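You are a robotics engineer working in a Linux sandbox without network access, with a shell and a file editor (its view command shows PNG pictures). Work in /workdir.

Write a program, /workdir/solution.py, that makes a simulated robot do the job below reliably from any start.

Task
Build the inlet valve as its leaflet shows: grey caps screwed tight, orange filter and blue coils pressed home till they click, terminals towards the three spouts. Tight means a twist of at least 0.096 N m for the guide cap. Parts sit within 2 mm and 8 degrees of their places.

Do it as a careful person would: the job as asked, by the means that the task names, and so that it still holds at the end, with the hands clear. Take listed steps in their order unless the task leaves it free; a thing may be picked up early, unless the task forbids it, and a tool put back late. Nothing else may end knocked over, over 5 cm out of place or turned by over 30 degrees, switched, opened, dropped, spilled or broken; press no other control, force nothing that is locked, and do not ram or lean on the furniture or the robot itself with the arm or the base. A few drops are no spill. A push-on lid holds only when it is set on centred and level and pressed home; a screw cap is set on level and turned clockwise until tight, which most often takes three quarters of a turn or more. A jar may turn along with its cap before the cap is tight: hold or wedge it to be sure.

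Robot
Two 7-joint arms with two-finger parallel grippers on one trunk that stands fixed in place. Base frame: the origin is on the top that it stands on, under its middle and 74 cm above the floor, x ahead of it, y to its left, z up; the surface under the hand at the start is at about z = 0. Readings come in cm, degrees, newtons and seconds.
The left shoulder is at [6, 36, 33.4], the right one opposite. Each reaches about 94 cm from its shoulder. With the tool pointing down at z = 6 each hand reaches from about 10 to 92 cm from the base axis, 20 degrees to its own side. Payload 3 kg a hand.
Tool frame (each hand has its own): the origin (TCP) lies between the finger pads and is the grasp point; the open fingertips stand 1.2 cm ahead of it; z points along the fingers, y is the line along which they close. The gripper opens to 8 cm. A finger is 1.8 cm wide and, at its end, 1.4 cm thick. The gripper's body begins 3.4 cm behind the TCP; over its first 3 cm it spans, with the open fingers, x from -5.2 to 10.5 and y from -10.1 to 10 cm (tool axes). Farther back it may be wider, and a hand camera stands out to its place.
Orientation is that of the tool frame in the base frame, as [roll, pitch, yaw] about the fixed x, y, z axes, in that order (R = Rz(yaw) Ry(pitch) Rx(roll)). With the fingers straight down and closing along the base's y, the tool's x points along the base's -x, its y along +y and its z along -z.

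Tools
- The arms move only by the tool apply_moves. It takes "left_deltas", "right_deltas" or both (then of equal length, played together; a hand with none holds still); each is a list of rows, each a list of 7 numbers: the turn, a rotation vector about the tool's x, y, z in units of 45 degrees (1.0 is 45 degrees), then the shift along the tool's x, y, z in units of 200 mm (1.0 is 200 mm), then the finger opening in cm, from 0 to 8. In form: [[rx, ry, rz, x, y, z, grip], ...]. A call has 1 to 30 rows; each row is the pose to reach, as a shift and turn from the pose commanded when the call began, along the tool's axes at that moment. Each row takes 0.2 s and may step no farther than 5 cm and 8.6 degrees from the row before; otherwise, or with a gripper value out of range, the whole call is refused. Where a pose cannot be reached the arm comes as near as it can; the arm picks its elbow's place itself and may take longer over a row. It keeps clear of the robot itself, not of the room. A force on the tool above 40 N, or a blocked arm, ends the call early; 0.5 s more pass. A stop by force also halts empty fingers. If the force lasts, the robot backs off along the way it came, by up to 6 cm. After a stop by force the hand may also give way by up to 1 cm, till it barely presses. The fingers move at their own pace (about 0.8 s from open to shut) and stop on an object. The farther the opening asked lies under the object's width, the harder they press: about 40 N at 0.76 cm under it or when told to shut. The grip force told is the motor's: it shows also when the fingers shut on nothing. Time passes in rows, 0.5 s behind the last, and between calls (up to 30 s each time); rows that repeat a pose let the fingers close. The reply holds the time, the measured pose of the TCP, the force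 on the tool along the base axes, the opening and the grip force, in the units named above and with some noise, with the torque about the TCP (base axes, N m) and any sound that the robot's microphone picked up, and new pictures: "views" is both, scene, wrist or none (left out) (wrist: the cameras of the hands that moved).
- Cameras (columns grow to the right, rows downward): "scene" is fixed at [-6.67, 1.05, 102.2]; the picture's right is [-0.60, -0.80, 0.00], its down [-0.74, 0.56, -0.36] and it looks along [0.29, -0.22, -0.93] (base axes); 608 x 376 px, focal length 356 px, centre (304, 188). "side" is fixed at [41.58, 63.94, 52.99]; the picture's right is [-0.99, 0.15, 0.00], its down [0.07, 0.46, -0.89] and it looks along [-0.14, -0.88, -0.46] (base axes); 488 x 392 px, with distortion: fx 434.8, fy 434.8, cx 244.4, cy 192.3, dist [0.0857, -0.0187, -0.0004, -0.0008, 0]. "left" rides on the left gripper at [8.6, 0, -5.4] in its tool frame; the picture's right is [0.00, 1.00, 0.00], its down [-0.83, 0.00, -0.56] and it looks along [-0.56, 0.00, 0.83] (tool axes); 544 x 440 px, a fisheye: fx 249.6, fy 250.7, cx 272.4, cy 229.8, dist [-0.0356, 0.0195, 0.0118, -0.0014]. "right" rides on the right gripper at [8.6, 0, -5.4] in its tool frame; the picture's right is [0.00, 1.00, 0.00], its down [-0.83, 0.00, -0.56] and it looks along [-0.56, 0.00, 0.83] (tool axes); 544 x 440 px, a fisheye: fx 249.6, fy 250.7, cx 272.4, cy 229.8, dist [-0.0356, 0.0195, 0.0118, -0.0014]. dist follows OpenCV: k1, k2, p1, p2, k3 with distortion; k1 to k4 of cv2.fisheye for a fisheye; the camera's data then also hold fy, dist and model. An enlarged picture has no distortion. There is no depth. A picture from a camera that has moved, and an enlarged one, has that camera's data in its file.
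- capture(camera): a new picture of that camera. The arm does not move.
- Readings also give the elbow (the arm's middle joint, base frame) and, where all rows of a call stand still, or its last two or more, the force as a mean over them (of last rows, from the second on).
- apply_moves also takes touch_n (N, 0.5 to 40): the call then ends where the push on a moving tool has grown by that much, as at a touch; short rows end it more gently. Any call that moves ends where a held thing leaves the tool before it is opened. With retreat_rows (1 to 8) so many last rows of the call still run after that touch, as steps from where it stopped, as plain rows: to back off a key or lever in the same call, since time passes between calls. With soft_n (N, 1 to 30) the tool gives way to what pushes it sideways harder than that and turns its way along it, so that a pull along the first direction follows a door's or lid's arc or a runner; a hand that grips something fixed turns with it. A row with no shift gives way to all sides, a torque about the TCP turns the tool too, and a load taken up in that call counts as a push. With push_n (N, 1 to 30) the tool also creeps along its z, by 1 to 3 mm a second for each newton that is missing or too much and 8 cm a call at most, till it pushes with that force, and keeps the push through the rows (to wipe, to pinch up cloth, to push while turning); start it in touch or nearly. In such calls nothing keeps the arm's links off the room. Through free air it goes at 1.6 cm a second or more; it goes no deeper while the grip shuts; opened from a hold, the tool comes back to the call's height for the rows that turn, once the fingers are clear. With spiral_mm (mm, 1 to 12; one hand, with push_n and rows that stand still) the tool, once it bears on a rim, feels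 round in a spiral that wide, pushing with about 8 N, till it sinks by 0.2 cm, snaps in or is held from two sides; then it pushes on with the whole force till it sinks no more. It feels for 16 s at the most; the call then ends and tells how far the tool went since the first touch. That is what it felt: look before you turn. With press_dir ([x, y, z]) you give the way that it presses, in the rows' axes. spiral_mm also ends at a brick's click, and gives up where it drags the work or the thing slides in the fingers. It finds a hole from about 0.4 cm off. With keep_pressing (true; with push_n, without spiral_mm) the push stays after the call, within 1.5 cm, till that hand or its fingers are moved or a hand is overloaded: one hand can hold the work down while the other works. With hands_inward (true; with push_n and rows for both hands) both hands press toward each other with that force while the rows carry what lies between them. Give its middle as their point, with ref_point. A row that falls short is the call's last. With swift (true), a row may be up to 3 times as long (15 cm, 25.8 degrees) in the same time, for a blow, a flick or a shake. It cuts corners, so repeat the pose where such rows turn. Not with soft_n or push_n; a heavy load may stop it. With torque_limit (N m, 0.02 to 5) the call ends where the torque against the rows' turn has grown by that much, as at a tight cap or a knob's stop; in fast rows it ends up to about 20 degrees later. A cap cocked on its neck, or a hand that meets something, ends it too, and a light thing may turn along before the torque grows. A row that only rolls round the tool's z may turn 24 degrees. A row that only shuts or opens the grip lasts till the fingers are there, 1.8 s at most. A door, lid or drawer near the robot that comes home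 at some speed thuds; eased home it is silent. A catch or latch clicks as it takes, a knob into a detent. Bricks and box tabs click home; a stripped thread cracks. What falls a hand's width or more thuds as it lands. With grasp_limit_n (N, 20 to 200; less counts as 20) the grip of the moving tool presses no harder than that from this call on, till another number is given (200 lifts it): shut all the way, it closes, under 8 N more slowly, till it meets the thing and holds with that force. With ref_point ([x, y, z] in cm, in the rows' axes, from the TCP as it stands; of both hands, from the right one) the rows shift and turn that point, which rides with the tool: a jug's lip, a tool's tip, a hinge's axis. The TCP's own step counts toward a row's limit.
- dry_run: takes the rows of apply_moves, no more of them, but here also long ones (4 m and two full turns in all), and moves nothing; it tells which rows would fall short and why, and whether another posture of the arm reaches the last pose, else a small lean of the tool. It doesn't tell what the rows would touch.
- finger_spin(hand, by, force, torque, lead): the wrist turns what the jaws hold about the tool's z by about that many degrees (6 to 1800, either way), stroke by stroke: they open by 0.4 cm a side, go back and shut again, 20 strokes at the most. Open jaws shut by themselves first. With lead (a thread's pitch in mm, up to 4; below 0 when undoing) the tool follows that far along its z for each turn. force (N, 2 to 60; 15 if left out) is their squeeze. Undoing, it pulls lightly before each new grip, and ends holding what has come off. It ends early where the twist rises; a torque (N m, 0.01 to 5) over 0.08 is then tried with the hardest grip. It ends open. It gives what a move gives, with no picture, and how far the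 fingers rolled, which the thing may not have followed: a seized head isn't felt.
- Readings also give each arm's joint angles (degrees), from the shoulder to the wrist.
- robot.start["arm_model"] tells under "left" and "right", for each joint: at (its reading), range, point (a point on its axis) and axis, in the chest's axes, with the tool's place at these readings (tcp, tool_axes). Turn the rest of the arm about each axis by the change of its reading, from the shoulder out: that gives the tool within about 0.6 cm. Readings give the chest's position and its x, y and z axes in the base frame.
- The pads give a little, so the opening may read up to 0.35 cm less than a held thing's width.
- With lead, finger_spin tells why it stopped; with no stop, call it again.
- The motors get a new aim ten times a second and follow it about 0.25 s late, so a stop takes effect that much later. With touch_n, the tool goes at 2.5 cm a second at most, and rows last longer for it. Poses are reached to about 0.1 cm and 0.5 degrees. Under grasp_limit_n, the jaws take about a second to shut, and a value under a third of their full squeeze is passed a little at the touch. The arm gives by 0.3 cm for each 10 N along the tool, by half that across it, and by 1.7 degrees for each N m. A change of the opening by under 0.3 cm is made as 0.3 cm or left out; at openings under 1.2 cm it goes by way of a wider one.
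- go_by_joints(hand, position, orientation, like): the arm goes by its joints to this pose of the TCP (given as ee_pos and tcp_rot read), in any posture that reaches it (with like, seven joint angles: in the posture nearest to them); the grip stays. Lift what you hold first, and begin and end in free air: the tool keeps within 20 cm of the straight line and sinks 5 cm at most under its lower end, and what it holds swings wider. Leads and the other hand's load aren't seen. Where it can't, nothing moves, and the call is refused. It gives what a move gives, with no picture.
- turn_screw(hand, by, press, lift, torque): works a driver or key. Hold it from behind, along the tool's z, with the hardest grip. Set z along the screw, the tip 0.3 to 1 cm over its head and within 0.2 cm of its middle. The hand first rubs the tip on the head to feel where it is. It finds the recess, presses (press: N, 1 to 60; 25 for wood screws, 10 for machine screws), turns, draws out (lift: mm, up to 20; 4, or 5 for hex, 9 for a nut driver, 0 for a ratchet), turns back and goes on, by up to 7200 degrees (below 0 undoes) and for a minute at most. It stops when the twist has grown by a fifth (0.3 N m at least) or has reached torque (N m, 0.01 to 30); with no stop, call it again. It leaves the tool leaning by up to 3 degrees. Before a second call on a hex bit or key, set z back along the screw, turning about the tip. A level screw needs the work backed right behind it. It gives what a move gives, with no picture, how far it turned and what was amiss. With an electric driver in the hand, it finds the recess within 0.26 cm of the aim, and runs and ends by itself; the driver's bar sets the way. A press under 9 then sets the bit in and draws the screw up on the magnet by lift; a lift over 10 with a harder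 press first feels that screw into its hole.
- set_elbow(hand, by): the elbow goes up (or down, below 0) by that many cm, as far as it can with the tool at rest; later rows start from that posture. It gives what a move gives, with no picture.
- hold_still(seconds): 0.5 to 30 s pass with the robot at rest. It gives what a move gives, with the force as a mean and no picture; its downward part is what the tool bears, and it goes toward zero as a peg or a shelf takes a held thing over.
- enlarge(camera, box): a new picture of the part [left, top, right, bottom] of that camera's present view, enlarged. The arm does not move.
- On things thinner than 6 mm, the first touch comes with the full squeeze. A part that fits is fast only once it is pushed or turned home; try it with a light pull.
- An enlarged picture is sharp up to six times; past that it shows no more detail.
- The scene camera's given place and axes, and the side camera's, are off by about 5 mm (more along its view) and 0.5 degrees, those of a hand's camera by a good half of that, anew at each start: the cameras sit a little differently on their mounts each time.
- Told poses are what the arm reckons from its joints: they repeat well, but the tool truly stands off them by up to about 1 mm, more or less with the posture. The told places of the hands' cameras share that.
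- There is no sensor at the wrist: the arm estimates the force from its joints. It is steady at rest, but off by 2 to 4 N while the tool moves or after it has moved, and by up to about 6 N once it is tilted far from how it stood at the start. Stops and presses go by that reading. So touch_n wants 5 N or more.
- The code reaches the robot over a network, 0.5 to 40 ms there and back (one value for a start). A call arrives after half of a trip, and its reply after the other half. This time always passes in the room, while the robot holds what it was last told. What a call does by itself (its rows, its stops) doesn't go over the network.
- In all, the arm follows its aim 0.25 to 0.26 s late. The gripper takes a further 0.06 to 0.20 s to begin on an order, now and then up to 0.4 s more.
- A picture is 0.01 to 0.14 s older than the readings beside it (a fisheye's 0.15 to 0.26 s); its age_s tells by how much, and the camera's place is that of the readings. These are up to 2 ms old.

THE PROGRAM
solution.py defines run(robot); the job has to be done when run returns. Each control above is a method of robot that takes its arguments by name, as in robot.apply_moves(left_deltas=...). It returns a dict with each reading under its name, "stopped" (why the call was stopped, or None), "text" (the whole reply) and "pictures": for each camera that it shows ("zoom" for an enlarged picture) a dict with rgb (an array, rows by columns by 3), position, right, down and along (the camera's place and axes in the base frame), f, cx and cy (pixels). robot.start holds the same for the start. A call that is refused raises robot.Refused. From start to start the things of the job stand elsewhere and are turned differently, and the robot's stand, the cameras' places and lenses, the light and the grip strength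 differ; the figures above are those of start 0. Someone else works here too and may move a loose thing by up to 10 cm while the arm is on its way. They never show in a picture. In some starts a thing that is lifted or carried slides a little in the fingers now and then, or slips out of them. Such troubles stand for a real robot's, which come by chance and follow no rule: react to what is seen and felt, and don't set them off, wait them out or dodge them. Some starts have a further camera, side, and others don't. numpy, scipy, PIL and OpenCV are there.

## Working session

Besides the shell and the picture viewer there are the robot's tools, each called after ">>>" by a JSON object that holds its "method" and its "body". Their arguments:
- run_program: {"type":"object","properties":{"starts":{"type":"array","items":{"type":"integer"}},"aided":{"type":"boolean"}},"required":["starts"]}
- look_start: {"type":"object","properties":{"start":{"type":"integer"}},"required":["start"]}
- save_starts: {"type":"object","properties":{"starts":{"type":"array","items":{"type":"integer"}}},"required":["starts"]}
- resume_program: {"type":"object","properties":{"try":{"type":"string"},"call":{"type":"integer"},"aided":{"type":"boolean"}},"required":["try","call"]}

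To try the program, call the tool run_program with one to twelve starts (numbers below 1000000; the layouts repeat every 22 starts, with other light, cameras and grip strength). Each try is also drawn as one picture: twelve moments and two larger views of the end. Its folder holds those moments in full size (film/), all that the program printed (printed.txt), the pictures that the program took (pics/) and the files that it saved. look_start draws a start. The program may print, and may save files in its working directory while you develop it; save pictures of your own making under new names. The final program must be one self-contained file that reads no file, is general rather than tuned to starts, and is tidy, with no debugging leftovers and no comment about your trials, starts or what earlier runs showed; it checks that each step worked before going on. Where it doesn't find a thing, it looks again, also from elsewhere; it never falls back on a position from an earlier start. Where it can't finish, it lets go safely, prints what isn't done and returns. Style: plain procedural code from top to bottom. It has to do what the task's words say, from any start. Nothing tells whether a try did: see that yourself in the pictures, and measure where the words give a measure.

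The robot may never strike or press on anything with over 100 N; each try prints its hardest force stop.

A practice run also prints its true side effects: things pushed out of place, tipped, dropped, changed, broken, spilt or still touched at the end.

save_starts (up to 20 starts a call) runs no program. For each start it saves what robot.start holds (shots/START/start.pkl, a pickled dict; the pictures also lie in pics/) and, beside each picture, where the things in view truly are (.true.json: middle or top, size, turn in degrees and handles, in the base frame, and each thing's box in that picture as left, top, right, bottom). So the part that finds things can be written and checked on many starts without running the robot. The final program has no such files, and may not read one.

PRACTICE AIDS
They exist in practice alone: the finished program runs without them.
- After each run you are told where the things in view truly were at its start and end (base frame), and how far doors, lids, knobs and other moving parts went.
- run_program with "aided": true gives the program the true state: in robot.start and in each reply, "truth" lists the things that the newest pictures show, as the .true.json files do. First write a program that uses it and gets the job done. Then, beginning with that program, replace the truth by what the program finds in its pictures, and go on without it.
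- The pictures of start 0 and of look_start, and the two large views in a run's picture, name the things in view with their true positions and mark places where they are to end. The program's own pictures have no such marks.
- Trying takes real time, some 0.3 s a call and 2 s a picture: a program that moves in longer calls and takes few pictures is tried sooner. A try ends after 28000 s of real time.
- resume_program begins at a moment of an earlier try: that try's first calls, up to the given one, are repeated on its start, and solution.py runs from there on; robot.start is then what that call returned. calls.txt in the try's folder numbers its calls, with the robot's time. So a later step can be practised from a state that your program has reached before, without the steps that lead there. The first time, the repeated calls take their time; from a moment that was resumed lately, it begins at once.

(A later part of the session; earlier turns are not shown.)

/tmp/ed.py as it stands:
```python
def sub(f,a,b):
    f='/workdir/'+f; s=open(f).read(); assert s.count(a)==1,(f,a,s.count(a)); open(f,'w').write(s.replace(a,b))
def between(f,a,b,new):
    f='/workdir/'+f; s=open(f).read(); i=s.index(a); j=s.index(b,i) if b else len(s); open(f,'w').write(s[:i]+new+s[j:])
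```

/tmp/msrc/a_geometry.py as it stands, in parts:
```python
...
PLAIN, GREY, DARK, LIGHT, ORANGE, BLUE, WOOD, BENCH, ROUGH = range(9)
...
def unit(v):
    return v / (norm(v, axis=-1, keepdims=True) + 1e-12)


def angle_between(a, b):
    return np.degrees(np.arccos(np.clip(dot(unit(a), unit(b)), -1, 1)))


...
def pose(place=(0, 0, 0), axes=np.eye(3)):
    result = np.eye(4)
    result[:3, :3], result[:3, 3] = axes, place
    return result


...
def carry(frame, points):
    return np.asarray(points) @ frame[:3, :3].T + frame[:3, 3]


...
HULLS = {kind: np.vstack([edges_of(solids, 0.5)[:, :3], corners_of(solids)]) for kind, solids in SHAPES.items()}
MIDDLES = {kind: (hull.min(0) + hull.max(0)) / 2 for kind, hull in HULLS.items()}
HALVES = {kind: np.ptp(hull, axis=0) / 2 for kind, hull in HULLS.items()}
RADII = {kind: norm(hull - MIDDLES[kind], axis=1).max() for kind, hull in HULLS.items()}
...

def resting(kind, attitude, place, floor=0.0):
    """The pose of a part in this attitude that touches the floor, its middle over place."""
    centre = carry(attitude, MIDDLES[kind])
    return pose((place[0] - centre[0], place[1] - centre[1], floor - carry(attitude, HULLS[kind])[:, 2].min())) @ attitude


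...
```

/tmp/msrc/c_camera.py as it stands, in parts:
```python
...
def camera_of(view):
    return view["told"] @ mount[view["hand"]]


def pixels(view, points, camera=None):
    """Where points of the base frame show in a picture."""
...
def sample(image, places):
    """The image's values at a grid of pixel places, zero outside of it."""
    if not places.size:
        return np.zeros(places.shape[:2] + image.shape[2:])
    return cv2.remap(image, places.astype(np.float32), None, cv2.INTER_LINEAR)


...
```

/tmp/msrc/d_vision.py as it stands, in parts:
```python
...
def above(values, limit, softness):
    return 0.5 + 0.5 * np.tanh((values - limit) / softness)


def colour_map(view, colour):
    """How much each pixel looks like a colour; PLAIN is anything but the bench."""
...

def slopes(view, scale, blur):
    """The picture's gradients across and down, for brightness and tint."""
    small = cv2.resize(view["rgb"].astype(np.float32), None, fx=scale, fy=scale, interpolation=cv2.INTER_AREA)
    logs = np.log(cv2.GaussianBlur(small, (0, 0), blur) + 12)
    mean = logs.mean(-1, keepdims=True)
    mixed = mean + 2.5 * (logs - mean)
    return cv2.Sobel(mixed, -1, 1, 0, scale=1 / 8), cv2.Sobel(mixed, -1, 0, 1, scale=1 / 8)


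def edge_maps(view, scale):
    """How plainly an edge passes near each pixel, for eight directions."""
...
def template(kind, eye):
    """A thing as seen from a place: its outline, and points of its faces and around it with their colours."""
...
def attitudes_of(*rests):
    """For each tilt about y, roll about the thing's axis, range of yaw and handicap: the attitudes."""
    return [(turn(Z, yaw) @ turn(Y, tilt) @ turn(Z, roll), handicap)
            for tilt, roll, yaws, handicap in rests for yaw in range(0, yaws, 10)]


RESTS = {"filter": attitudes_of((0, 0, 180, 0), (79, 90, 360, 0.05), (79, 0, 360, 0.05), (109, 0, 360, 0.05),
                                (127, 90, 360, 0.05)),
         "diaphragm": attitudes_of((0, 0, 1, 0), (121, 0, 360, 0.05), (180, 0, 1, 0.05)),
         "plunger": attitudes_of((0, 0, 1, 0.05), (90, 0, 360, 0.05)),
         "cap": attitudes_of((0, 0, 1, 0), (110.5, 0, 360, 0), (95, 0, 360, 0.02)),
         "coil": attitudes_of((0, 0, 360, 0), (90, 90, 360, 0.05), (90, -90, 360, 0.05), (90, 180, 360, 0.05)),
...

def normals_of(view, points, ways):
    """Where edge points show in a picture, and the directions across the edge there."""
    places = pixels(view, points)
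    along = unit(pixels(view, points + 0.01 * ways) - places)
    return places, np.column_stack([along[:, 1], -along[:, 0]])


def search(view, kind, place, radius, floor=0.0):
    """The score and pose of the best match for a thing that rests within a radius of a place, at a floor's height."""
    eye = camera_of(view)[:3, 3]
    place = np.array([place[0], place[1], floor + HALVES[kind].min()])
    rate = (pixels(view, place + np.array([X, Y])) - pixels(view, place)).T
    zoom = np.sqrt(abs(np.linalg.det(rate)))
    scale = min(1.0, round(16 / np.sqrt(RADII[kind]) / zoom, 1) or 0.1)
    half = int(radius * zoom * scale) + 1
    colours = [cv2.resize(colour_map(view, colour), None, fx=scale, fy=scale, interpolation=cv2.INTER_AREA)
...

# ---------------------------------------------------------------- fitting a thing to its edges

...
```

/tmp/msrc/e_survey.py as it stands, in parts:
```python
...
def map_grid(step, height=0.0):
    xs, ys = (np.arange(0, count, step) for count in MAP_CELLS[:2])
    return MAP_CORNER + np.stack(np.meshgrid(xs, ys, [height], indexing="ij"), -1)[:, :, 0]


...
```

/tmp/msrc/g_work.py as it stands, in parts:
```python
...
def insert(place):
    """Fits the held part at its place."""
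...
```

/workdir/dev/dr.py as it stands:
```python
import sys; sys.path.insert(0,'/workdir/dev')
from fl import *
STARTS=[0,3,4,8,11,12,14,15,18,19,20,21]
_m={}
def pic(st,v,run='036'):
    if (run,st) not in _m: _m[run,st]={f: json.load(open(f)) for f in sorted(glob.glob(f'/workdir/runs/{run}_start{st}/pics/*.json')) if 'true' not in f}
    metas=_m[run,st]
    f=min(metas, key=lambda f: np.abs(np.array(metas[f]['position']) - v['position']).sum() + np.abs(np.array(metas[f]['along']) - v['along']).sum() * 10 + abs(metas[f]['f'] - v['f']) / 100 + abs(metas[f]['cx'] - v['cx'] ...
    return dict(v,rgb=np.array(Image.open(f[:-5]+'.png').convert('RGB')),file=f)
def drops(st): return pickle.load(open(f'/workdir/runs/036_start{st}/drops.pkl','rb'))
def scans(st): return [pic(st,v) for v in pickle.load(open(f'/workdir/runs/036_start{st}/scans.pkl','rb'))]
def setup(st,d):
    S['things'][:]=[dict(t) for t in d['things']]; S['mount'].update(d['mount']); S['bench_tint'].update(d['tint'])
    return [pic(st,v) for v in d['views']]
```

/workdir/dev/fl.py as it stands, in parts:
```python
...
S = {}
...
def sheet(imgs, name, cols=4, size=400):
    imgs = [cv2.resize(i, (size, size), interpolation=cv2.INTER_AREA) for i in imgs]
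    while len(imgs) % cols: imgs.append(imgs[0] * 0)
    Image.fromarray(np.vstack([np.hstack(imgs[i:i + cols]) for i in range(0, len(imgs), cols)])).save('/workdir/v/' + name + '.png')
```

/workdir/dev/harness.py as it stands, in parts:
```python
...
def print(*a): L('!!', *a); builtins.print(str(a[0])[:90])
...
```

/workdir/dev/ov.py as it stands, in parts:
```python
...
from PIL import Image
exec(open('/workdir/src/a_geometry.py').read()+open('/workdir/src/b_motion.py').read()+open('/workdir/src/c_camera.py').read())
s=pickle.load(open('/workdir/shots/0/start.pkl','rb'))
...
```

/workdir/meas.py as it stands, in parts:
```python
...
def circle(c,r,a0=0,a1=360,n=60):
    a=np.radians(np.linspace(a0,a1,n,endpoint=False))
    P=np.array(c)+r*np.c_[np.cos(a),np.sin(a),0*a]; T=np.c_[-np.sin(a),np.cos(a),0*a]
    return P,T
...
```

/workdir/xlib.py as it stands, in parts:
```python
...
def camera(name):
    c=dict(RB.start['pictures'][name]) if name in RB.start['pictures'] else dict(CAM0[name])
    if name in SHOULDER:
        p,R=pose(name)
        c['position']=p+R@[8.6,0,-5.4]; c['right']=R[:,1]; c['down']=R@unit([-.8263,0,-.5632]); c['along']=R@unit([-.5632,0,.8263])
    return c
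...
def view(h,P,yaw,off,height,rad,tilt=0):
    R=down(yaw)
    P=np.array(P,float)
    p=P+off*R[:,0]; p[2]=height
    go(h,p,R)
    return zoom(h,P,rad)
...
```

View /workdir/v/d2.png

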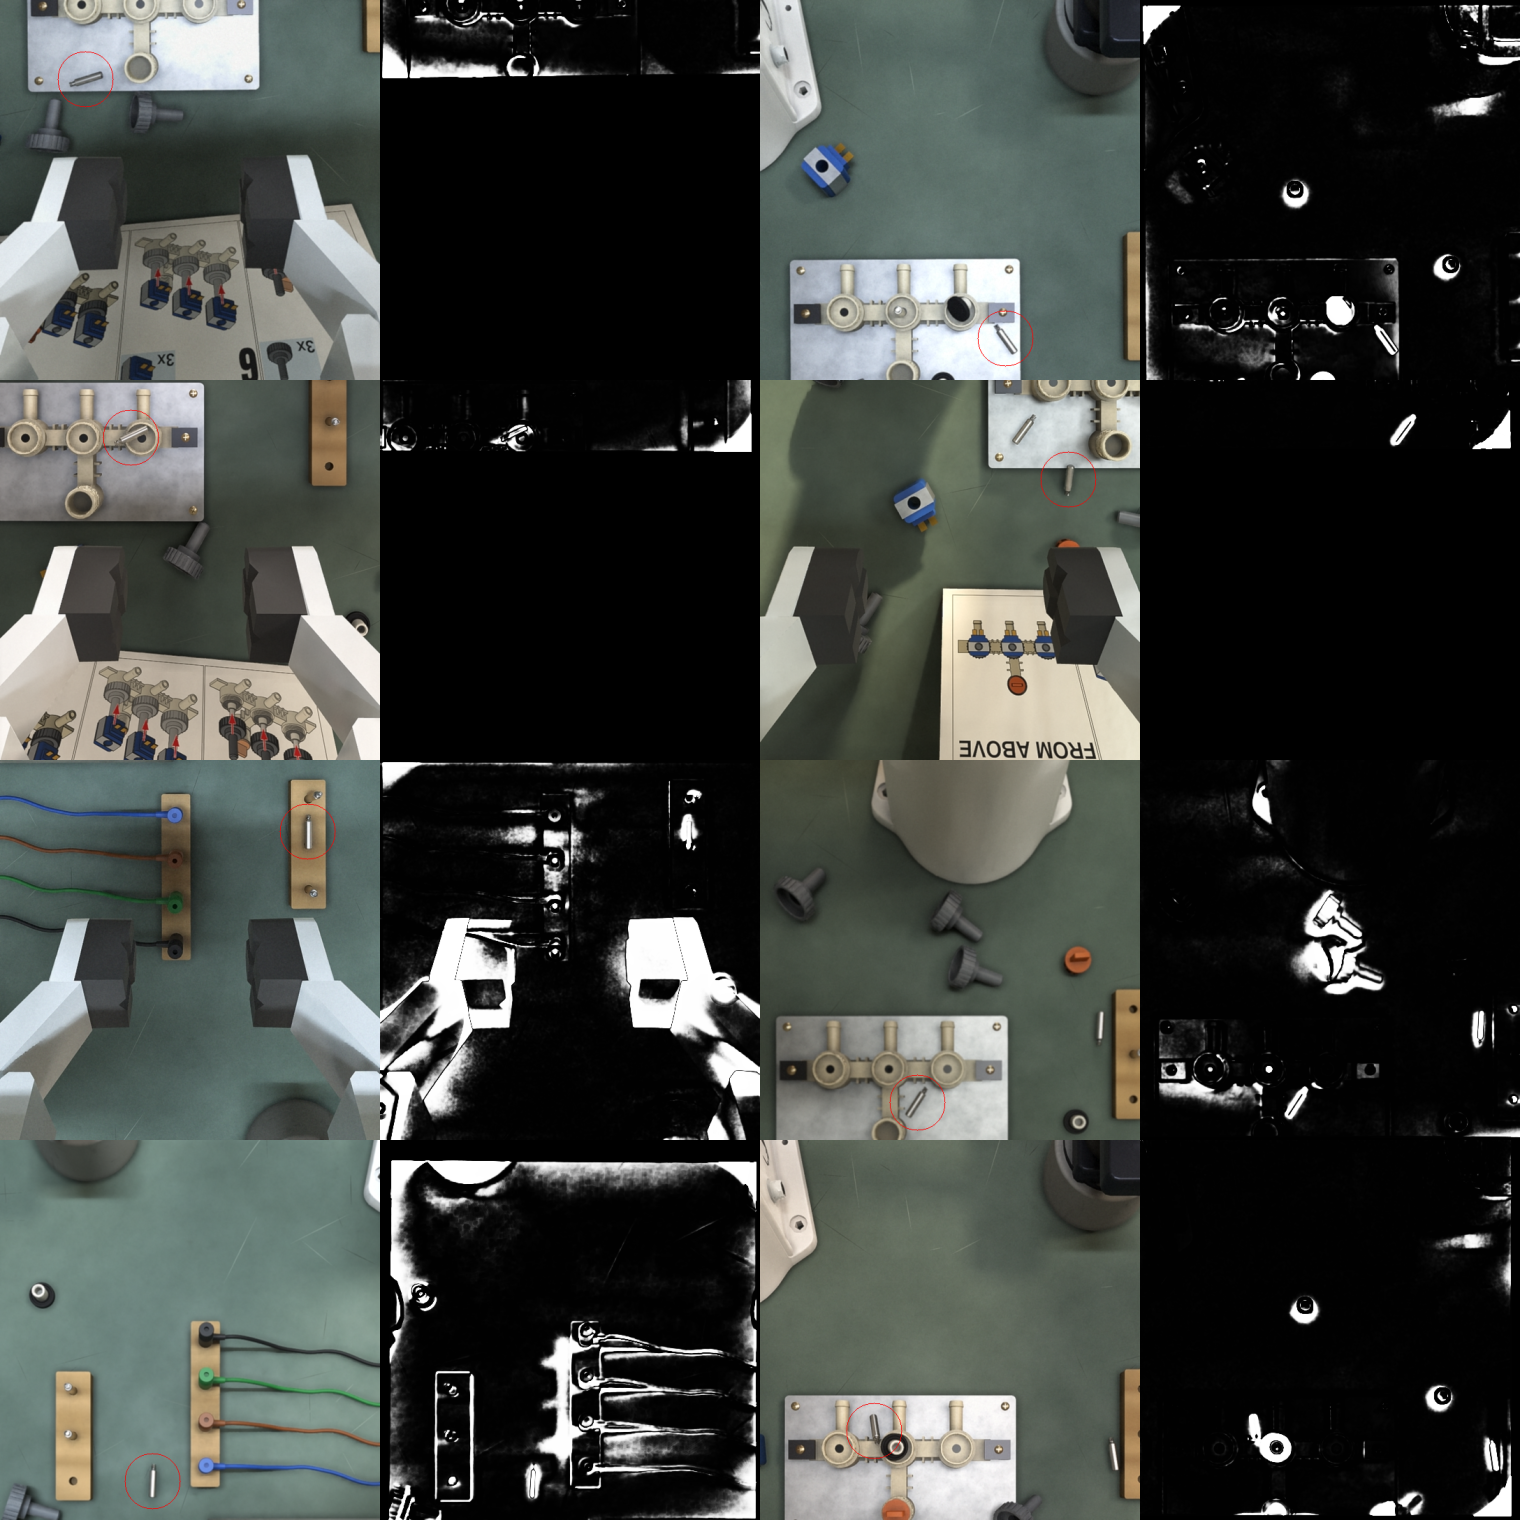

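```bash
cd /workdir; cp -r src /tmp/src_035; grep -h "^END" runs/035_start{1,2,7}/log.txt | cut -c1-300; python - <<'EOF'
exec(open('/workdir/dev/ed.py').read())
# vision: search over given attitudes, change map
between('src/d_vision.py','def search(view, kind, place, radius, floor=0.0):','# ---------------------------------------------------------------- fitting a thing to its edges','''def matches(view, kind, place, radius, attitudes):
    """For each attitude the score and pose of the best match for a thing on the bench near a place, the best first."""
    eye = camera_of(view)[:3, 3]
    place = np.array([place[0], place[1], HALVES[kind].min()])
    rate = (pixels(view, place + np.array([X, Y])) - pixels(view, place)).T
    zoom = np.sqrt(abs(np.linalg.det(rate)))
    scale = min(1.0, round(16 / np.sqrt(RADII[kind]) / zoom, 1) or 0.1)
    half = int(radius * zoom * scale) + 1
    colours = [cv2.resize(colour_map(view, colour), None, fx=scale, fy=scale, interpolation=cv2.INTER_AREA)
               for colour in range(ROUGH)]
    padded = np.pad(np.vstack([colours, edge_maps(view, scale)]), [(0, 0)] + [(2 * half + 1, 2 * half + 1)] * 2)
    windows = np.lib.stride_tricks.sliding_window_view(padded, (2 * half + 1, 2 * half + 1), axis=(1, 2))
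    results = []
    for attitude, handicap in attitudes:
        frame = resting(kind, attitude, place)
        towards = unit(carry(inv(frame), eye) - MIDDLES[kind])
        seen_from = MIDDLES[kind] + unit(np.round(towards * min(7, 14 / RADII[kind]))) * 2 ** (round(2 * np.log2(norm(eye - place))) / 2)
        points, ways, faces, colours, weights = template(kind, tuple(seen_from))
        places, normals = normals_of(view, carry(frame, points), ways @ frame[:3, :3].T)
        layers = np.concatenate([8 + np.round(np.arctan2(normals[:, 1], normals[:, 0]) * 8 / np.pi) % 8, colours])
        places = (np.vstack([places, pixels(view, carry(frame, faces))]) + 0.5) * scale + half + 1
        u, v = np.clip(places, 0, np.array(windows.shape[2:0:-1]) - 1).astype(int).T
        weights = np.concatenate([np.full(len(points), 0.6 / len(points)), weights]).astype(np.float32)
        scores = np.tensordot(weights, windows[layers.astype(int), v, u], 1) - handicap
        shift = (np.array(np.unravel_index(scores.argmax(), scores.shape))[::-1] - half) / scale
        results.append((scores.max(), pose((*np.linalg.solve(rate, shift), 0)) @ frame))
    return sorted(results, key=lambda result: -result[0])


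def search(view, kind, place, radius):
    """The score and pose of the best match for a thing that rests on the bench within a radius of a place."""
    return matches(view, kind, place, radius, RESTS[kind])[0]


''')
sub('src/d_vision.py','''def slopes(view, scale, blur):''','''def keep_changes(view, earlier):
    """Lets all count as bench in a picture that is the same in an earlier one from the same place."""
    camera, (rows, columns) = camera_of(view), np.indices(view["rgb"].shape[:2])
    rays = np.dstack([columns - view["cx"], rows - view["cy"], np.full(rows.shape, view["f"])]) @ camera[:3, :3].T
    before = sample(earlier["rgb"], pixels(earlier, camera[:3, 3] - rays * camera[2, 3] / rays[..., 2:]))
    covered, near = cv2.erode(before.max(-1), np.ones((7, 7))) > 0, np.ones((3, 3))
    new, old = (np.log(cv2.GaussianBlur(rgb.astype(np.float32), (0, 0), 1) + 12) for rgb in (view["rgb"], before))
    new -= cv2.medianBlur(np.clip(128 + 100 * (new - old) * covered[..., None], 0, 255).astype(np.uint8), 101) / 100 - 1.28
    change = covered * above(norm(new - np.clip(new, cv2.erode(old, near), cv2.dilate(old, near)), axis=-1), 0.18, 0.08)
    maps = [change * np.maximum(colour_map(view, colour), 0.3) for colour in range(BENCH)] + [1 - change]
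    view["colours"] = [(255 * layer).astype(np.uint8) for layer in maps]


def slopes(view, scale, blur):''')
sub('src/d_vision.py','''

def normals_of(''','''PROPPED = attitudes_of(*[(tilt, 0, 360, 0.08) for tilt in (20, 40, 60, 75, 105, 135, 155)], (180, 0, 360, 0.08))


def normals_of(''')
sub('src/a_geometry.py','''def resting(kind, attitude, place, floor=0.0):
    """The pose of a part in this attitude that touches the floor, its middle over place."""
    centre = carry(attitude, MIDDLES[kind])
    return pose((place[0] - centre[0], place[1] - centre[1], floor - carry(attitude, HULLS[kind])[:, 2].min())) @ attitude''','''def resting(kind, attitude, place):
    """The pose of a part in this attitude that touches the bench, its middle over place."""
    centre = carry(attitude, MIDDLES[kind])
    return pose((place[0] - centre[0], place[1] - centre[1], -carry(attitude, HULLS[kind])[:, 2].min())) @ attitude''')
EOF
grep -n "resting(" src/*.py | cut -c1-170; sed -n '/^RESTS/,/^def normals_of/p' src/d_vision.py
cat > /tmp/n2.py <<'EOF'
import sys,time; sys.path.insert(0,'/workdir/dev')
from dr import *
from numpy.linalg import norm
globals().update({k:S[k] for k in ('pixels','carry','camera_of','sample','above','middle','unit','MIDDLES','HALVES','RADII','HULLS','angle_between','Z','map_grid','colour_map','ndimage')})
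def mid(v): 
    c=camera_of(v); r=c[:3,:3]@np.array([272-v['cx'],272-v['cy'],v['f']]); return c[:3,3]-r*c[2,3]/r[2]
def places(view,kind):
    grid,size=map_grid(0.4,HALVES[kind].min()),RADII[kind]/0.4
    clue=colour_map(view,0).copy()
    for t in S['things']:
        if t['kind'] not in ('valve','rack'):
            cv2.fillConvexPoly(clue,cv2.convexHull(pixels(view,carry(t['pose'],HULLS[t['kind']])).round().astype(np.int32)),0)
    px=pixels(view,grid)
    clue,top=sample(clue,px),sample(colour_map(view,7),px)
    blob=cv2.GaussianBlur(clue,(0,0),size/4)-cv2.GaussianBlur(clue,(0,0),size)
    peaks=(blob==ndimage.maximum_filter(blob,int(size)+1))&(blob>0.12)
    return grid[peaks],blob[peaks]
def off(view,p,c):
    e=camera_of(view)[:3,3]; return norm(np.cross(unit(p-e),c-e))
for st in map(int,sys.argv[1:]):
  sc=scans(st)
  for i,d in enumerate(drops(st)):
    if not d['truth']: continue
    views=setup(st,d); c=np.array(d['truth']['centre']); kind=d['kind']; res=[]; t0=time.time(); same=''
    for w in views:
        e=min(sc,key=lambda o:norm(mid(o)-mid(w))+norm(o['told'][:3,3]-w['told'][:3,3])); same+='S' if e['hand']==w['hand'] and norm(e['told']-w['told'])<0.5 else 'd'
        S['keep_changes'](w,e)
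        for p,b in zip(*places(w,kind)):
            m=S['matches'](w,kind,p,0.5*RADII[kind]+0.3,S['RESTS'][kind])
            res.append((m[0][0],b,w,p))
    res.sort(key=lambda r:-r[0]); out=[]
    for s,b,w,p in res[:4]:
        m=S['matches'](w,kind,p,0.5*RADII[kind]+0.3,S['RESTS'][kind]+S['PROPPED']); o=off(w,carry(m[0][1],MIDDLES[kind]),c)
        out.append(f"{'*' if o<0.8 else ''}{s:.2f}/{m[0][0]:.2f} b{b:.2f}"+(f" t{angle_between(m[0][1][:3,2],Z):.0f} o{o:.2f}" if o<0.8 else ''))
    vis=min(np.abs(pixels(w,c)-272).max() for w in views)<265
    print(st,i,kind[:4],'t',d['truth']['tilt'],'z',c[2],same,'' if vis else 'OUT',len(res),' | '.join(out),f'{time.time()-t0:.0f}s',flush=True)
EOF
(python /tmp/n2.py 0 3 4 8 11 12 > /tmp/a.txt &  python /tmp/n2.py 14 15 18 19 20 21 > /tmp/b.txt; wait); cat /tmp/a.txt /tmp/b.txt
```

```text
END 1342s real 2739 cpu 284 rss 222 {'command': 5, 'draw_map': 3, 'route': 3, 'search': 73, 'fit': 47, 'take_stock': 76, 'plan_fetch': 62, 'plan_fitting': 39, 'plan_direct': 54, 'plan_put_down': 30}
END 1311s real 2456 cpu 236 rss 233 {'command': 5, 'draw_map': 4, 'route': 5, 'search': 69, 'fit': 49, 'take_stock': 72, 'plan_fetch': 64, 'plan_put_down': 27, 'plan_fitting': 3, 'plan_direct': 18}
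END 1722s real 3149 cpu 321 rss 232 {'command': 6, 'draw_map': 6, 'route': 6, 'search': 84, 'fit': 51, 'take_stock': 76, 'plan_fetch': 61, 'plan_fitting': 37, 'plan_direct': 49, 'plan_put_down': 50}
src/a_geometry.py:230:def resting(kind, attitude, place):
src/d_vision.py:165:        frame = resting(kind, attitude, place)
src/f_plan.py:173:        frame = resting(kind, pose(axes=(pointing_down(0, lean) @ grip["inside"])[:3, :3]), (0, 0))
src/f_plan.py:222:    return dict(kind=kind, pose=resting(kind, attitude, carry(tipped, MIDDLES[kind])), floor=0.0)
RESTS = {"filter": attitudes_of((0, 0, 180, 0), (79, 90, 360, 0.05), (79, 0, 360, 0.05), (109, 0, 360, 0.05),
                                (127, 90, 360, 0.05)),
         "diaphragm": attitudes_of((0, 0, 1, 0), (121, 0, 360, 0.05), (180, 0, 1, 0.05)),
         "plunger": attitudes_of((0, 0, 1, 0.05), (90, 0, 360, 0.05)),
         "cap": attitudes_of((0, 0, 1, 0), (110.5, 0, 360, 0), (95, 0, 360, 0.02)),
         "coil": attitudes_of((0, 0, 360, 0), (90, 90, 360, 0.05), (90, -90, 360, 0.05), (90, 180, 360, 0.05)),
         "rack": [(turn(Z, yaw), 0) for yaw in range(-90, 90, 5)],
         "valve": [(turn(Z, yaw), 0) for yaw in range(0, 360, 4)]}
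PROPPED = attitudes_of(*[(tilt, 0, 360, 0.08) for tilt in (20, 40, 60, 75, 105, 135, 155)], (180, 0, 360, 0.08))


def normals_of(view, points, ways):
0 0 plun t 90 z 1.4 dd  97 *0.87/0.87 b0.55 t90 o0.10 | 0.70/0.70 b0.41 | 0.66/0.66 b0.42 | 0.63/0.69 b0.19 12s
0 1 diap t 123 z 4.0 dd  117 *0.77/0.77 b0.56 t121 o0.06 | 0.64/0.64 b0.31 | 0.63/0.63 b0.34 | 0.55/0.62 b0.32 18s
0 2 plun t 0 z 4.7 dd  81 0.86/0.86 b0.13 | 0.70/0.70 b0.45 | 0.65/0.65 b0.44 | 0.62/0.62 b0.38 9s
0 3 cap t 111 z 1.3 dd OUT 33 0.73/0.73 b0.38 | 0.61/0.61 b0.47 | 0.60/0.60 b0.23 | 0.58/0.58 b0.57 9s
0 4 diap t 0 z 1.7 dd  139 *0.94/0.94 b0.60 t0 o0.03 | 0.65/0.65 b0.27 | 0.63/0.63 b0.35 | 0.60/0.66 b0.45 17s
0 5 coil t 0 z 1.4 dd  36 *0.70/0.70 b0.64 t0 o0.09 | 0.50/0.50 b0.37 | 0.46/0.46 b0.15 | 0.45/0.50 b0.29 21s
0 6 plun t 90 z 1.4 dd  101 0.86/0.86 b0.15 | *0.71/0.74 b0.39 t20 o0.26 | *0.71/0.73 b0.42 t75 o0.04 | 0.70/0.70 b0.43 13s
0 7 cap t 111 z 1.3 SS  5 *0.59/0.59 b0.37 t110 o0.19 | 0.40/0.40 b0.15 | 0.28/0.28 b0.15 | 0.26/0.26 b0.15 4s
3 0 plun t 0 z 4.7 SS  4 *0.65/0.68 b0.56 t180 o0.19 | 0.46/0.52 b0.54 | 0.43/0.44 b0.16 | 0.23/0.23 b0.22 2s
3 1 diap t 0 z 7.0 SS  14 *0.73/0.73 b0.49 t0 o0.15 | *0.72/0.72 b0.42 t0 o0.09 | *0.64/0.64 b0.54 t180 o0.40 | 0.54/0.54 b0.57 3s
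3 2 filt t 0 z 1.4 SS  8 *0.90/0.90 b0.69 t0 o0.20 | 0.62/0.69 b0.16 | 0.58/0.65 b0.24 | 0.52/0.52 b0.48 5s
3 3 plun t 90 z 0.4 dd  106 0.65/0.65 b0.53 | *0.64/0.68 b0.43 t135 o0.55 | 0.64/0.69 b0.63 | 0.64/0.64 b0.35 12s
3 4 cap t 0 z 2.4 SS  3 *0.68/0.68 b0.55 t0 o0.07 | 0.63/0.63 b0.68 | 0.55/0.55 b0.64 3s
3 5 diap t 0 z 1.7 SS  17 *0.99/0.99 b0.63 t0 o0.16 | 0.75/0.77 b0.60 | 0.74/0.77 b0.60 | 0.71/0.71 b0.57 4s
3 6 plun t 90 z 1.4 SS  14 *0.84/0.86 b0.57 t105 o0.14 | *0.83/0.85 b0.51 t105 o0.14 | 0.61/0.68 b0.66 | 0.60/0.62 b0.15 3s
3 7 cap t 119 z 4.2 SS  21 *0.75/0.75 b0.69 t110 o0.39 | 0.58/0.58 b0.60 | 0.55/0.55 b0.48 | 0.54/0.54 b0.33 8s
4 0 plun t 75 z 3.8 SS  45 0.68/0.68 b0.61 | 0.65/0.65 b0.43 | 0.65/0.67 b0.51 | *0.64/0.64 b0.47 t135 o0.61 6s
4 1 diap t 0 z 0.7 SS  73 0.54/0.54 b0.19 | 0.52/0.67 b0.12 | 0.51/0.64 b0.29 | 0.51/0.74 b0.44 12s
4 2 filt t 81 z 1.2 SS  59 0.60/0.60 b0.61 | 0.59/0.59 b0.45 | 0.58/0.65 b0.40 | 0.57/0.57 b0.15 19s
4 3 plun t 90 z 0.4 SS  46 0.69/0.69 b0.59 | *0.67/0.69 b0.41 t20 o0.61 | 0.65/0.65 b0.51 | 0.64/0.64 b0.38 6s
4 4 cap t 127 z 1.8 SS  14 0.67/0.67 b0.60 | 0.57/0.57 b0.20 | 0.56/0.56 b0.49 | 0.55/0.55 b0.53 8s
4 5 diap t 43 z 4.3 SS  63 *0.76/0.76 b0.42 t180 o0.44 | *0.75/0.75 b0.63 t180 o0.43 | *0.75/0.75 b0.39 t180 o0.44 | *0.72/0.72 b0.63 t180 o0.40 11s
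4 6 plun t 90 z 0.4 SS  62 0.68/0.68 b0.63 | 0.66/0.68 b0.27 | *0.66/0.74 b0.47 t20 o0.50 | 0.64/0.64 b0.42 7s
4 7 cap t 111 z 1.3 SS  37 0.69/0.69 b0.33 | 0.67/0.67 b0.16 | *0.65/0.65 b0.64 t110 o0.40 | 0.61/0.61 b0.39 11s
8 0 plun t 0 z 1.9 dd  84 0.73/0.75 b0.14 | 0.70/0.71 b0.17 | 0.69/0.76 b0.22 | 0.66/0.72 b0.34 7s
8 1 diap t 104 z 1.1 SS  58 *0.57/0.61 b0.60 t105 o0.22 | 0.50/0.63 b0.39 | 0.50/0.60 b0.39 | 0.49/0.49 b0.24 9s
8 2 filt t 81 z 1.2 SS  38 *0.66/0.66 b0.67 t79 o0.47 | 0.62/0.62 b0.45 | 0.56/0.56 b0.50 | 0.55/0.55 b0.29 13s
8 3 plun t 12 z 1.9 dd  85 *0.76/0.77 b0.43 t180 o0.49 | *0.72/0.75 b0.51 t180 o0.49 | 0.66/0.74 b0.22 | 0.64/0.69 b0.32 14s
8 4 cap t 111 z 1.3 SS  30 *0.68/0.68 b0.58 t110 o0.32 | 0.55/0.55 b0.17 | 0.53/0.53 b0.18 | 0.53/0.53 b0.15 10s
8 5 plun t 0 z 1.9 dd  82 0.73/0.75 b0.36 | 0.72/0.77 b0.30 | 0.66/0.70 b0.32 | *0.65/0.72 b0.24 t180 o0.43 9s
8 6 cap t 111 z 1.3 SS  16 *0.71/0.71 b0.63 t110 o0.24 | 0.63/0.63 b0.19 | 0.58/0.58 b0.63 | 0.57/0.57 b0.43 7s
11 0 plun t 90 z 1.4 SS  5 *0.79/0.79 b0.53 t90 o0.11 | *0.79/0.79 b0.53 t90 o0.12 | *0.76/0.77 b0.58 t105 o0.11 | *0.76/0.77 b0.59 t105 o0.11 2s
11 1 diap t 0 z 0.7 dd  84 *0.81/0.81 b0.53 t0 o0.07 | 0.64/0.64 b0.38 | 0.54/0.54 b0.48 | 0.52/0.54 b0.44 14s
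11 2 diap t 123 z 0.9 dd  85 0.62/0.62 b0.37 | 0.54/0.54 b0.49 | 0.53/0.55 b0.46 | 0.48/0.48 b0.50 11s
11 3 plun t 114 z 0.8 SS  30 0.78/0.78 b0.19 | 0.75/0.78 b0.27 | 0.75/0.78 b0.27 | 0.66/0.66 b0.47 4s
11 4 cap t 0 z 2.4 SS  19 *0.62/0.62 b0.56 t0 o0.13 | 0.61/0.61 b0.43 | 0.57/0.57 b0.47 | 0.56/0.56 b0.45 7s
12 0 plun t 90 z 1.4 dd  82 *0.78/0.79 b0.62 t20 o0.24 | 0.62/0.62 b0.50 | 0.61/0.65 b0.47 | 0.61/0.70 b0.15 7s
12 1 diap t 0 z 0.7 SS  9 *0.90/0.90 b0.58 t0 o0.19 | 0.46/0.62 b0.17 | 0.45/0.48 b0.16 | 0.44/0.57 b0.34 2s
12 2 filt t 15 z 5.2 dd  83 *0.91/0.91 b0.64 t0 o0.16 | 0.63/0.63 b0.57 | 0.62/0.62 b0.20 | 0.60/0.60 b0.30 22s
12 3 plun t 90 z 1.4 SS  9 *0.82/0.82 b0.59 t90 o0.17 | *0.81/0.83 b0.60 t135 o0.26 | 0.62/0.64 b0.39 | 0.60/0.66 b0.43 2s
12 4 cap t 111 z 1.3 dd  31 *0.61/0.61 b0.41 t110 o0.25 | 0.59/0.59 b0.62 | 0.56/0.56 b0.58 | 0.55/0.55 b0.50 11s
12 5 diap t 0 z 0.7 dd  132 *0.90/0.90 b0.55 t0 o0.20 | *0.89/0.89 b0.57 t0 o0.21 | 0.56/0.56 b0.30 | 0.56/0.60 b0.34 18s
12 6 plun t 0 z 1.9 dd  105 0.76/0.76 b0.36 | 0.73/0.74 b0.39 | 0.72/0.72 b0.33 | 0.71/0.71 b0.33 14s
12 7 cap t 0 z 2.4 dd  36 *0.68/0.68 b0.45 t0 o0.33 | 0.61/0.61 b0.34 | 0.60/0.60 b0.61 | 0.54/0.54 b0.44 11s
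14 0 plun t 15 z 1.9 SS  41 0.69/0.70 b0.45 | 0.67/0.67 b0.54 | 0.62/0.62 b0.46 | 0.62/0.62 b0.46 7s
14 1 diap t 0 z 0.7 SS  2 0.39/0.45 b0.26 | 0.23/0.23 b0.17 3s
14 2 plun t 89 z 1.5 dd  100 *0.75/0.75 b0.68 t90 o0.12 | 0.75/0.75 b0.26 | 0.74/0.74 b0.21 | 0.73/0.73 b0.27 10s
14 3 cap t 0 z 3.4 SS  16 *0.74/0.74 b0.72 t0 o0.20 | 0.57/0.57 b0.71 | 0.55/0.57 b0.56 | 0.52/0.52 b0.31 9s
14 4 diap t 123 z 0.9 SS  58 0.69/0.69 b0.59 | 0.69/0.69 b0.60 | *0.61/0.61 b0.63 t121 o0.10 | 0.51/0.58 b0.34 9s
14 5 plun t 90 z 0.4 SS  51 0.73/0.75 b0.22 | 0.72/0.77 b0.15 | 0.71/0.75 b0.14 | 0.71/0.75 b0.26 7s
14 6 diap t 134 z 4.0 dd  127 0.72/0.72 b0.13 | *0.69/0.75 b0.56 t135 o0.68 | 0.69/0.69 b0.59 | *0.69/0.76 b0.54 t135 o0.74 18s
14 7 cap t 111 z 1.3 dd  30 0.68/0.68 b0.63 | 0.61/0.61 b0.17 | 0.60/0.60 b0.13 | 0.58/0.59 b0.48 13s
15 0 plun t 0 z 4.7 SS  44 *0.70/0.75 b0.29 t180 o0.03 | 0.66/0.68 b0.52 | 0.65/0.66 b0.27 | 0.62/0.62 b0.57 7s
15 1 plun t 0 z 1.9 dd  76 0.73/0.73 b0.13 | *0.73/0.73 b0.22 t0 o0.11 | 0.70/0.73 b0.30 | 0.70/0.70 b0.13 8s
15 2 cap t 111 z 1.3 SS  17 0.64/0.64 b0.57 | *0.60/0.60 b0.44 t110 o0.21 | 0.60/0.60 b0.33 | 0.53/0.53 b0.50 6s
15 3 plun t 90 z 1.4 SS  64 *0.76/0.77 b0.53 t105 o0.09 | *0.75/0.78 b0.54 t105 o0.09 | *0.73/0.79 b0.54 t105 o0.11 | 0.70/0.76 b0.21 8s
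15 4 diap t 0 z 3.8 SS  62 *0.93/0.93 b0.48 t180 o0.02 | *0.92/0.92 b0.49 t180 o0.07 | *0.57/0.62 b0.51 t155 o0.37 | *0.56/0.62 b0.58 t155 o0.38 9s
15 5 cap t 0 z 3.4 SS  19 *0.78/0.78 b0.71 t0 o0.20 | 0.64/0.64 b0.61 | 0.60/0.60 b0.33 | 0.60/0.60 b0.15 9s
18 0 plun t 0 z 1.9 SS  47 0.70/0.70 b0.54 | 0.63/0.71 b0.50 | 0.63/0.63 b0.44 | 0.61/0.64 b0.50 6s
18 1 diap t 0 z 3.8 SS  84 *0.91/0.91 b0.45 t0 o0.03 | *0.91/0.91 b0.50 t0 o0.02 | *0.91/0.91 b0.40 t0 o0.06 | *0.88/0.88 b0.48 t0 o0.08 12s
18 2 plun t 90 z 0.4 SS  58 *0.71/0.71 b0.45 t20 o0.22 | 0.68/0.68 b0.54 | 0.67/0.68 b0.39 | 0.64/0.64 b0.54 7s
18 3 cap t 111 z 1.3 SS  16 *0.59/0.59 b0.58 t110 o0.13 | 0.53/0.53 b0.51 | 0.53/0.53 b0.24 | 0.52/0.52 b0.56 7s
18 4 diap t 0 z 5.1 SS  57 *0.80/0.80 b0.51 t0 o0.16 | *0.80/0.80 b0.54 t0 o0.19 | 0.77/0.84 b0.19 | 0.73/0.85 b0.24 8s
18 5 coil t 0 z 6.3 SS  27 *0.62/0.62 b0.48 t0 o0.05 | *0.54/0.54 b0.47 t0 o0.03 | 0.52/0.52 b0.24 | 0.47/0.47 b0.46 14s
18 6 plun t 90 z 1.6 SS  50 *0.70/0.73 b0.46 t155 o0.65 | 0.68/0.68 b0.58 | 0.65/0.67 b0.24 | 0.62/0.64 b0.40 6s
19 0 plun t 90 z 0.4 dd  116 0.76/0.76 b0.44 | 0.74/0.74 b0.21 | 0.74/0.74 b0.42 | 0.70/0.70 b0.24 13s
19 1 diap t 0 z 3.8 dd  144 *0.92/0.92 b0.39 t0 o0.08 | *0.92/0.92 b0.52 t180 o0.16 | *0.88/0.88 b0.54 t0 o0.09 | *0.87/0.87 b0.33 t0 o0.12 24s
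19 2 filt t 81 z 1.2 dd OUT 107 0.73/0.83 b0.13 | 0.70/0.79 b0.23 | 0.61/0.61 b0.53 | 0.61/0.61 b0.25 28s
19 3 plun t 0 z 4.7 SS  20 0.70/0.71 b0.32 | 0.70/0.71 b0.67 | 0.70/0.70 b0.31 | 0.69/0.71 b0.62 4s
19 4 cap t 111 z 1.3 SS  19 *0.68/0.68 b0.63 t95 o0.46 | 0.64/0.64 b0.49 | 0.63/0.63 b0.16 | 0.54/0.54 b0.53 9s
19 5 diap t 21 z 4.1 dd  143 0.92/0.93 b0.14 | 0.85/0.85 b0.12 | *0.84/0.84 b0.47 t180 o0.16 | *0.84/0.84 b0.47 t180 o0.17 22s
19 6 plun t 90 z 1.4 dd  95 *0.82/0.82 b0.42 t135 o0.35 | *0.78/0.82 b0.40 t75 o0.06 | 0.69/0.69 b0.61 | 0.66/0.66 b0.51 12s
20 0 plun t 0 z 4.7 SS  2 0.70/0.70 b0.62 | 0.53/0.55 b0.43 1s
20 1 diap t 123 z 0.9 dd  98 0.67/0.67 b0.22 | 0.66/0.66 b0.12 | *0.66/0.66 b0.66 t121 o0.12 | 0.54/0.54 b0.13 13s
20 2 filt t 81 z 1.2 dd  57 *0.69/0.69 b0.64 t79 o0.14 | 0.58/0.58 b0.50 | 0.58/0.58 b0.45 | 0.56/0.56 b0.49 19s
20 3 plun t 90 z 1.6 dd  84 0.76/0.76 b0.37 | *0.70/0.74 b0.59 t40 o0.34 | 0.69/0.74 b0.28 | 0.67/0.73 b0.41 9s
20 4 diap t 0 z 0.7 dd  103 *0.94/0.94 b0.56 t0 o0.18 | *0.92/0.92 b0.60 t0 o0.19 | 0.65/0.65 b0.12 | 0.63/0.63 b0.29 12s
20 5 diap t 49 z 1.3 SS  13 *0.64/0.71 b0.60 t40 o0.21 | *0.64/0.70 b0.62 t40 o0.17 | 0.58/0.58 b0.48 | 0.57/0.57 b0.48 3s
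20 6 cap t 111 z 1.3 SS  31 0.62/0.62 b0.28 | 0.58/0.58 b0.24 | 0.55/0.55 b0.27 | 0.55/0.55 b0.52 9s
21 0 plun t 0 z 4.7 SS  49 0.67/0.67 b0.47 | 0.63/0.63 b0.43 | *0.61/0.64 b0.35 t20 o0.27 | 0.60/0.61 b0.49 4s
21 1 diap t 18 z 4.1 SS  71 *0.83/0.83 b0.54 t180 o0.14 | *0.82/0.82 b0.42 t180 o0.11 | 0.65/0.65 b0.23 | 0.53/0.56 b0.38 12s
21 2 filt t 0 z 4.6 SS  46 *0.96/0.96 b0.70 t0 o0.14 | *0.69/0.69 b0.69 t0 o0.20 | 0.65/0.77 b0.21 | 0.62/0.62 b0.48 15s
21 3 plun t 90 z 0.4 SS  49 0.63/0.63 b0.51 | 0.62/0.62 b0.53 | 0.62/0.69 b0.42 | 0.61/0.61 b0.56 7s
21 4 cap t 127 z 1.8 SS  23 0.76/0.76 b0.70 | 0.67/0.67 b0.43 | 0.59/0.59 b0.46 | 0.56/0.56 b0.47 9s
21 5 diap t 0 z 0.7 SS  79 *0.89/0.89 b0.62 t0 o0.17 | 0.71/0.71 b0.21 | 0.63/0.63 b0.63 | 0.59/0.59 b0.65 16s
21 6 plun t 59 z 2.1 SS  51 *0.74/0.81 b0.57 t155 o0.41 | 0.68/0.68 b0.17 | 0.67/0.67 b0.48 | 0.65/0.65 b0.43 5s
21 7 cap t 111 z 1.3 SS  26 0.77/0.77 b0.59 | 0.69/0.69 b0.26 | *0.63/0.63 b0.45 t110 o0.24 | 0.58/0.58 b0.42 4s
```

```bash
cd /workdir; cat > /tmp/n3.py <<'EOF'
import sys; sys.argv,args=sys.argv[:1],sys.argv[1:]
exec(open('/tmp/n2.py').read())
ims=[]
for a in args:
    st,i=map(int,a.split('.')); sc=scans(st)
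    d=drops(st)[i]; views=setup(st,d); c=np.array(d['truth']['centre'])
    w=min(views,key=lambda w:np.abs(pixels(w,c)-272).max())
    e=min(sc,key=lambda o:norm(mid(o)-mid(w))+norm(o['told'][:3,3]-w['told'][:3,3]))
    S['keep_changes'](w,e)
    im=w['rgb'].copy(); cv2.circle(im,tuple(pixels(w,c).astype(int)),40,(255,0,0),1); cv2.putText(im,a,(5,20),0,0.7,(255,0,0),2)
    ims+=[im,np.dstack([w['colours'][0]]*3)]
sheet(ims,'d2',cols=4,size=380)
EOF
python /tmp/n3.py 4.1 4.2 14.1 21.3 21.7 4.3 14.5 4.4
```

```text
(no output)
```

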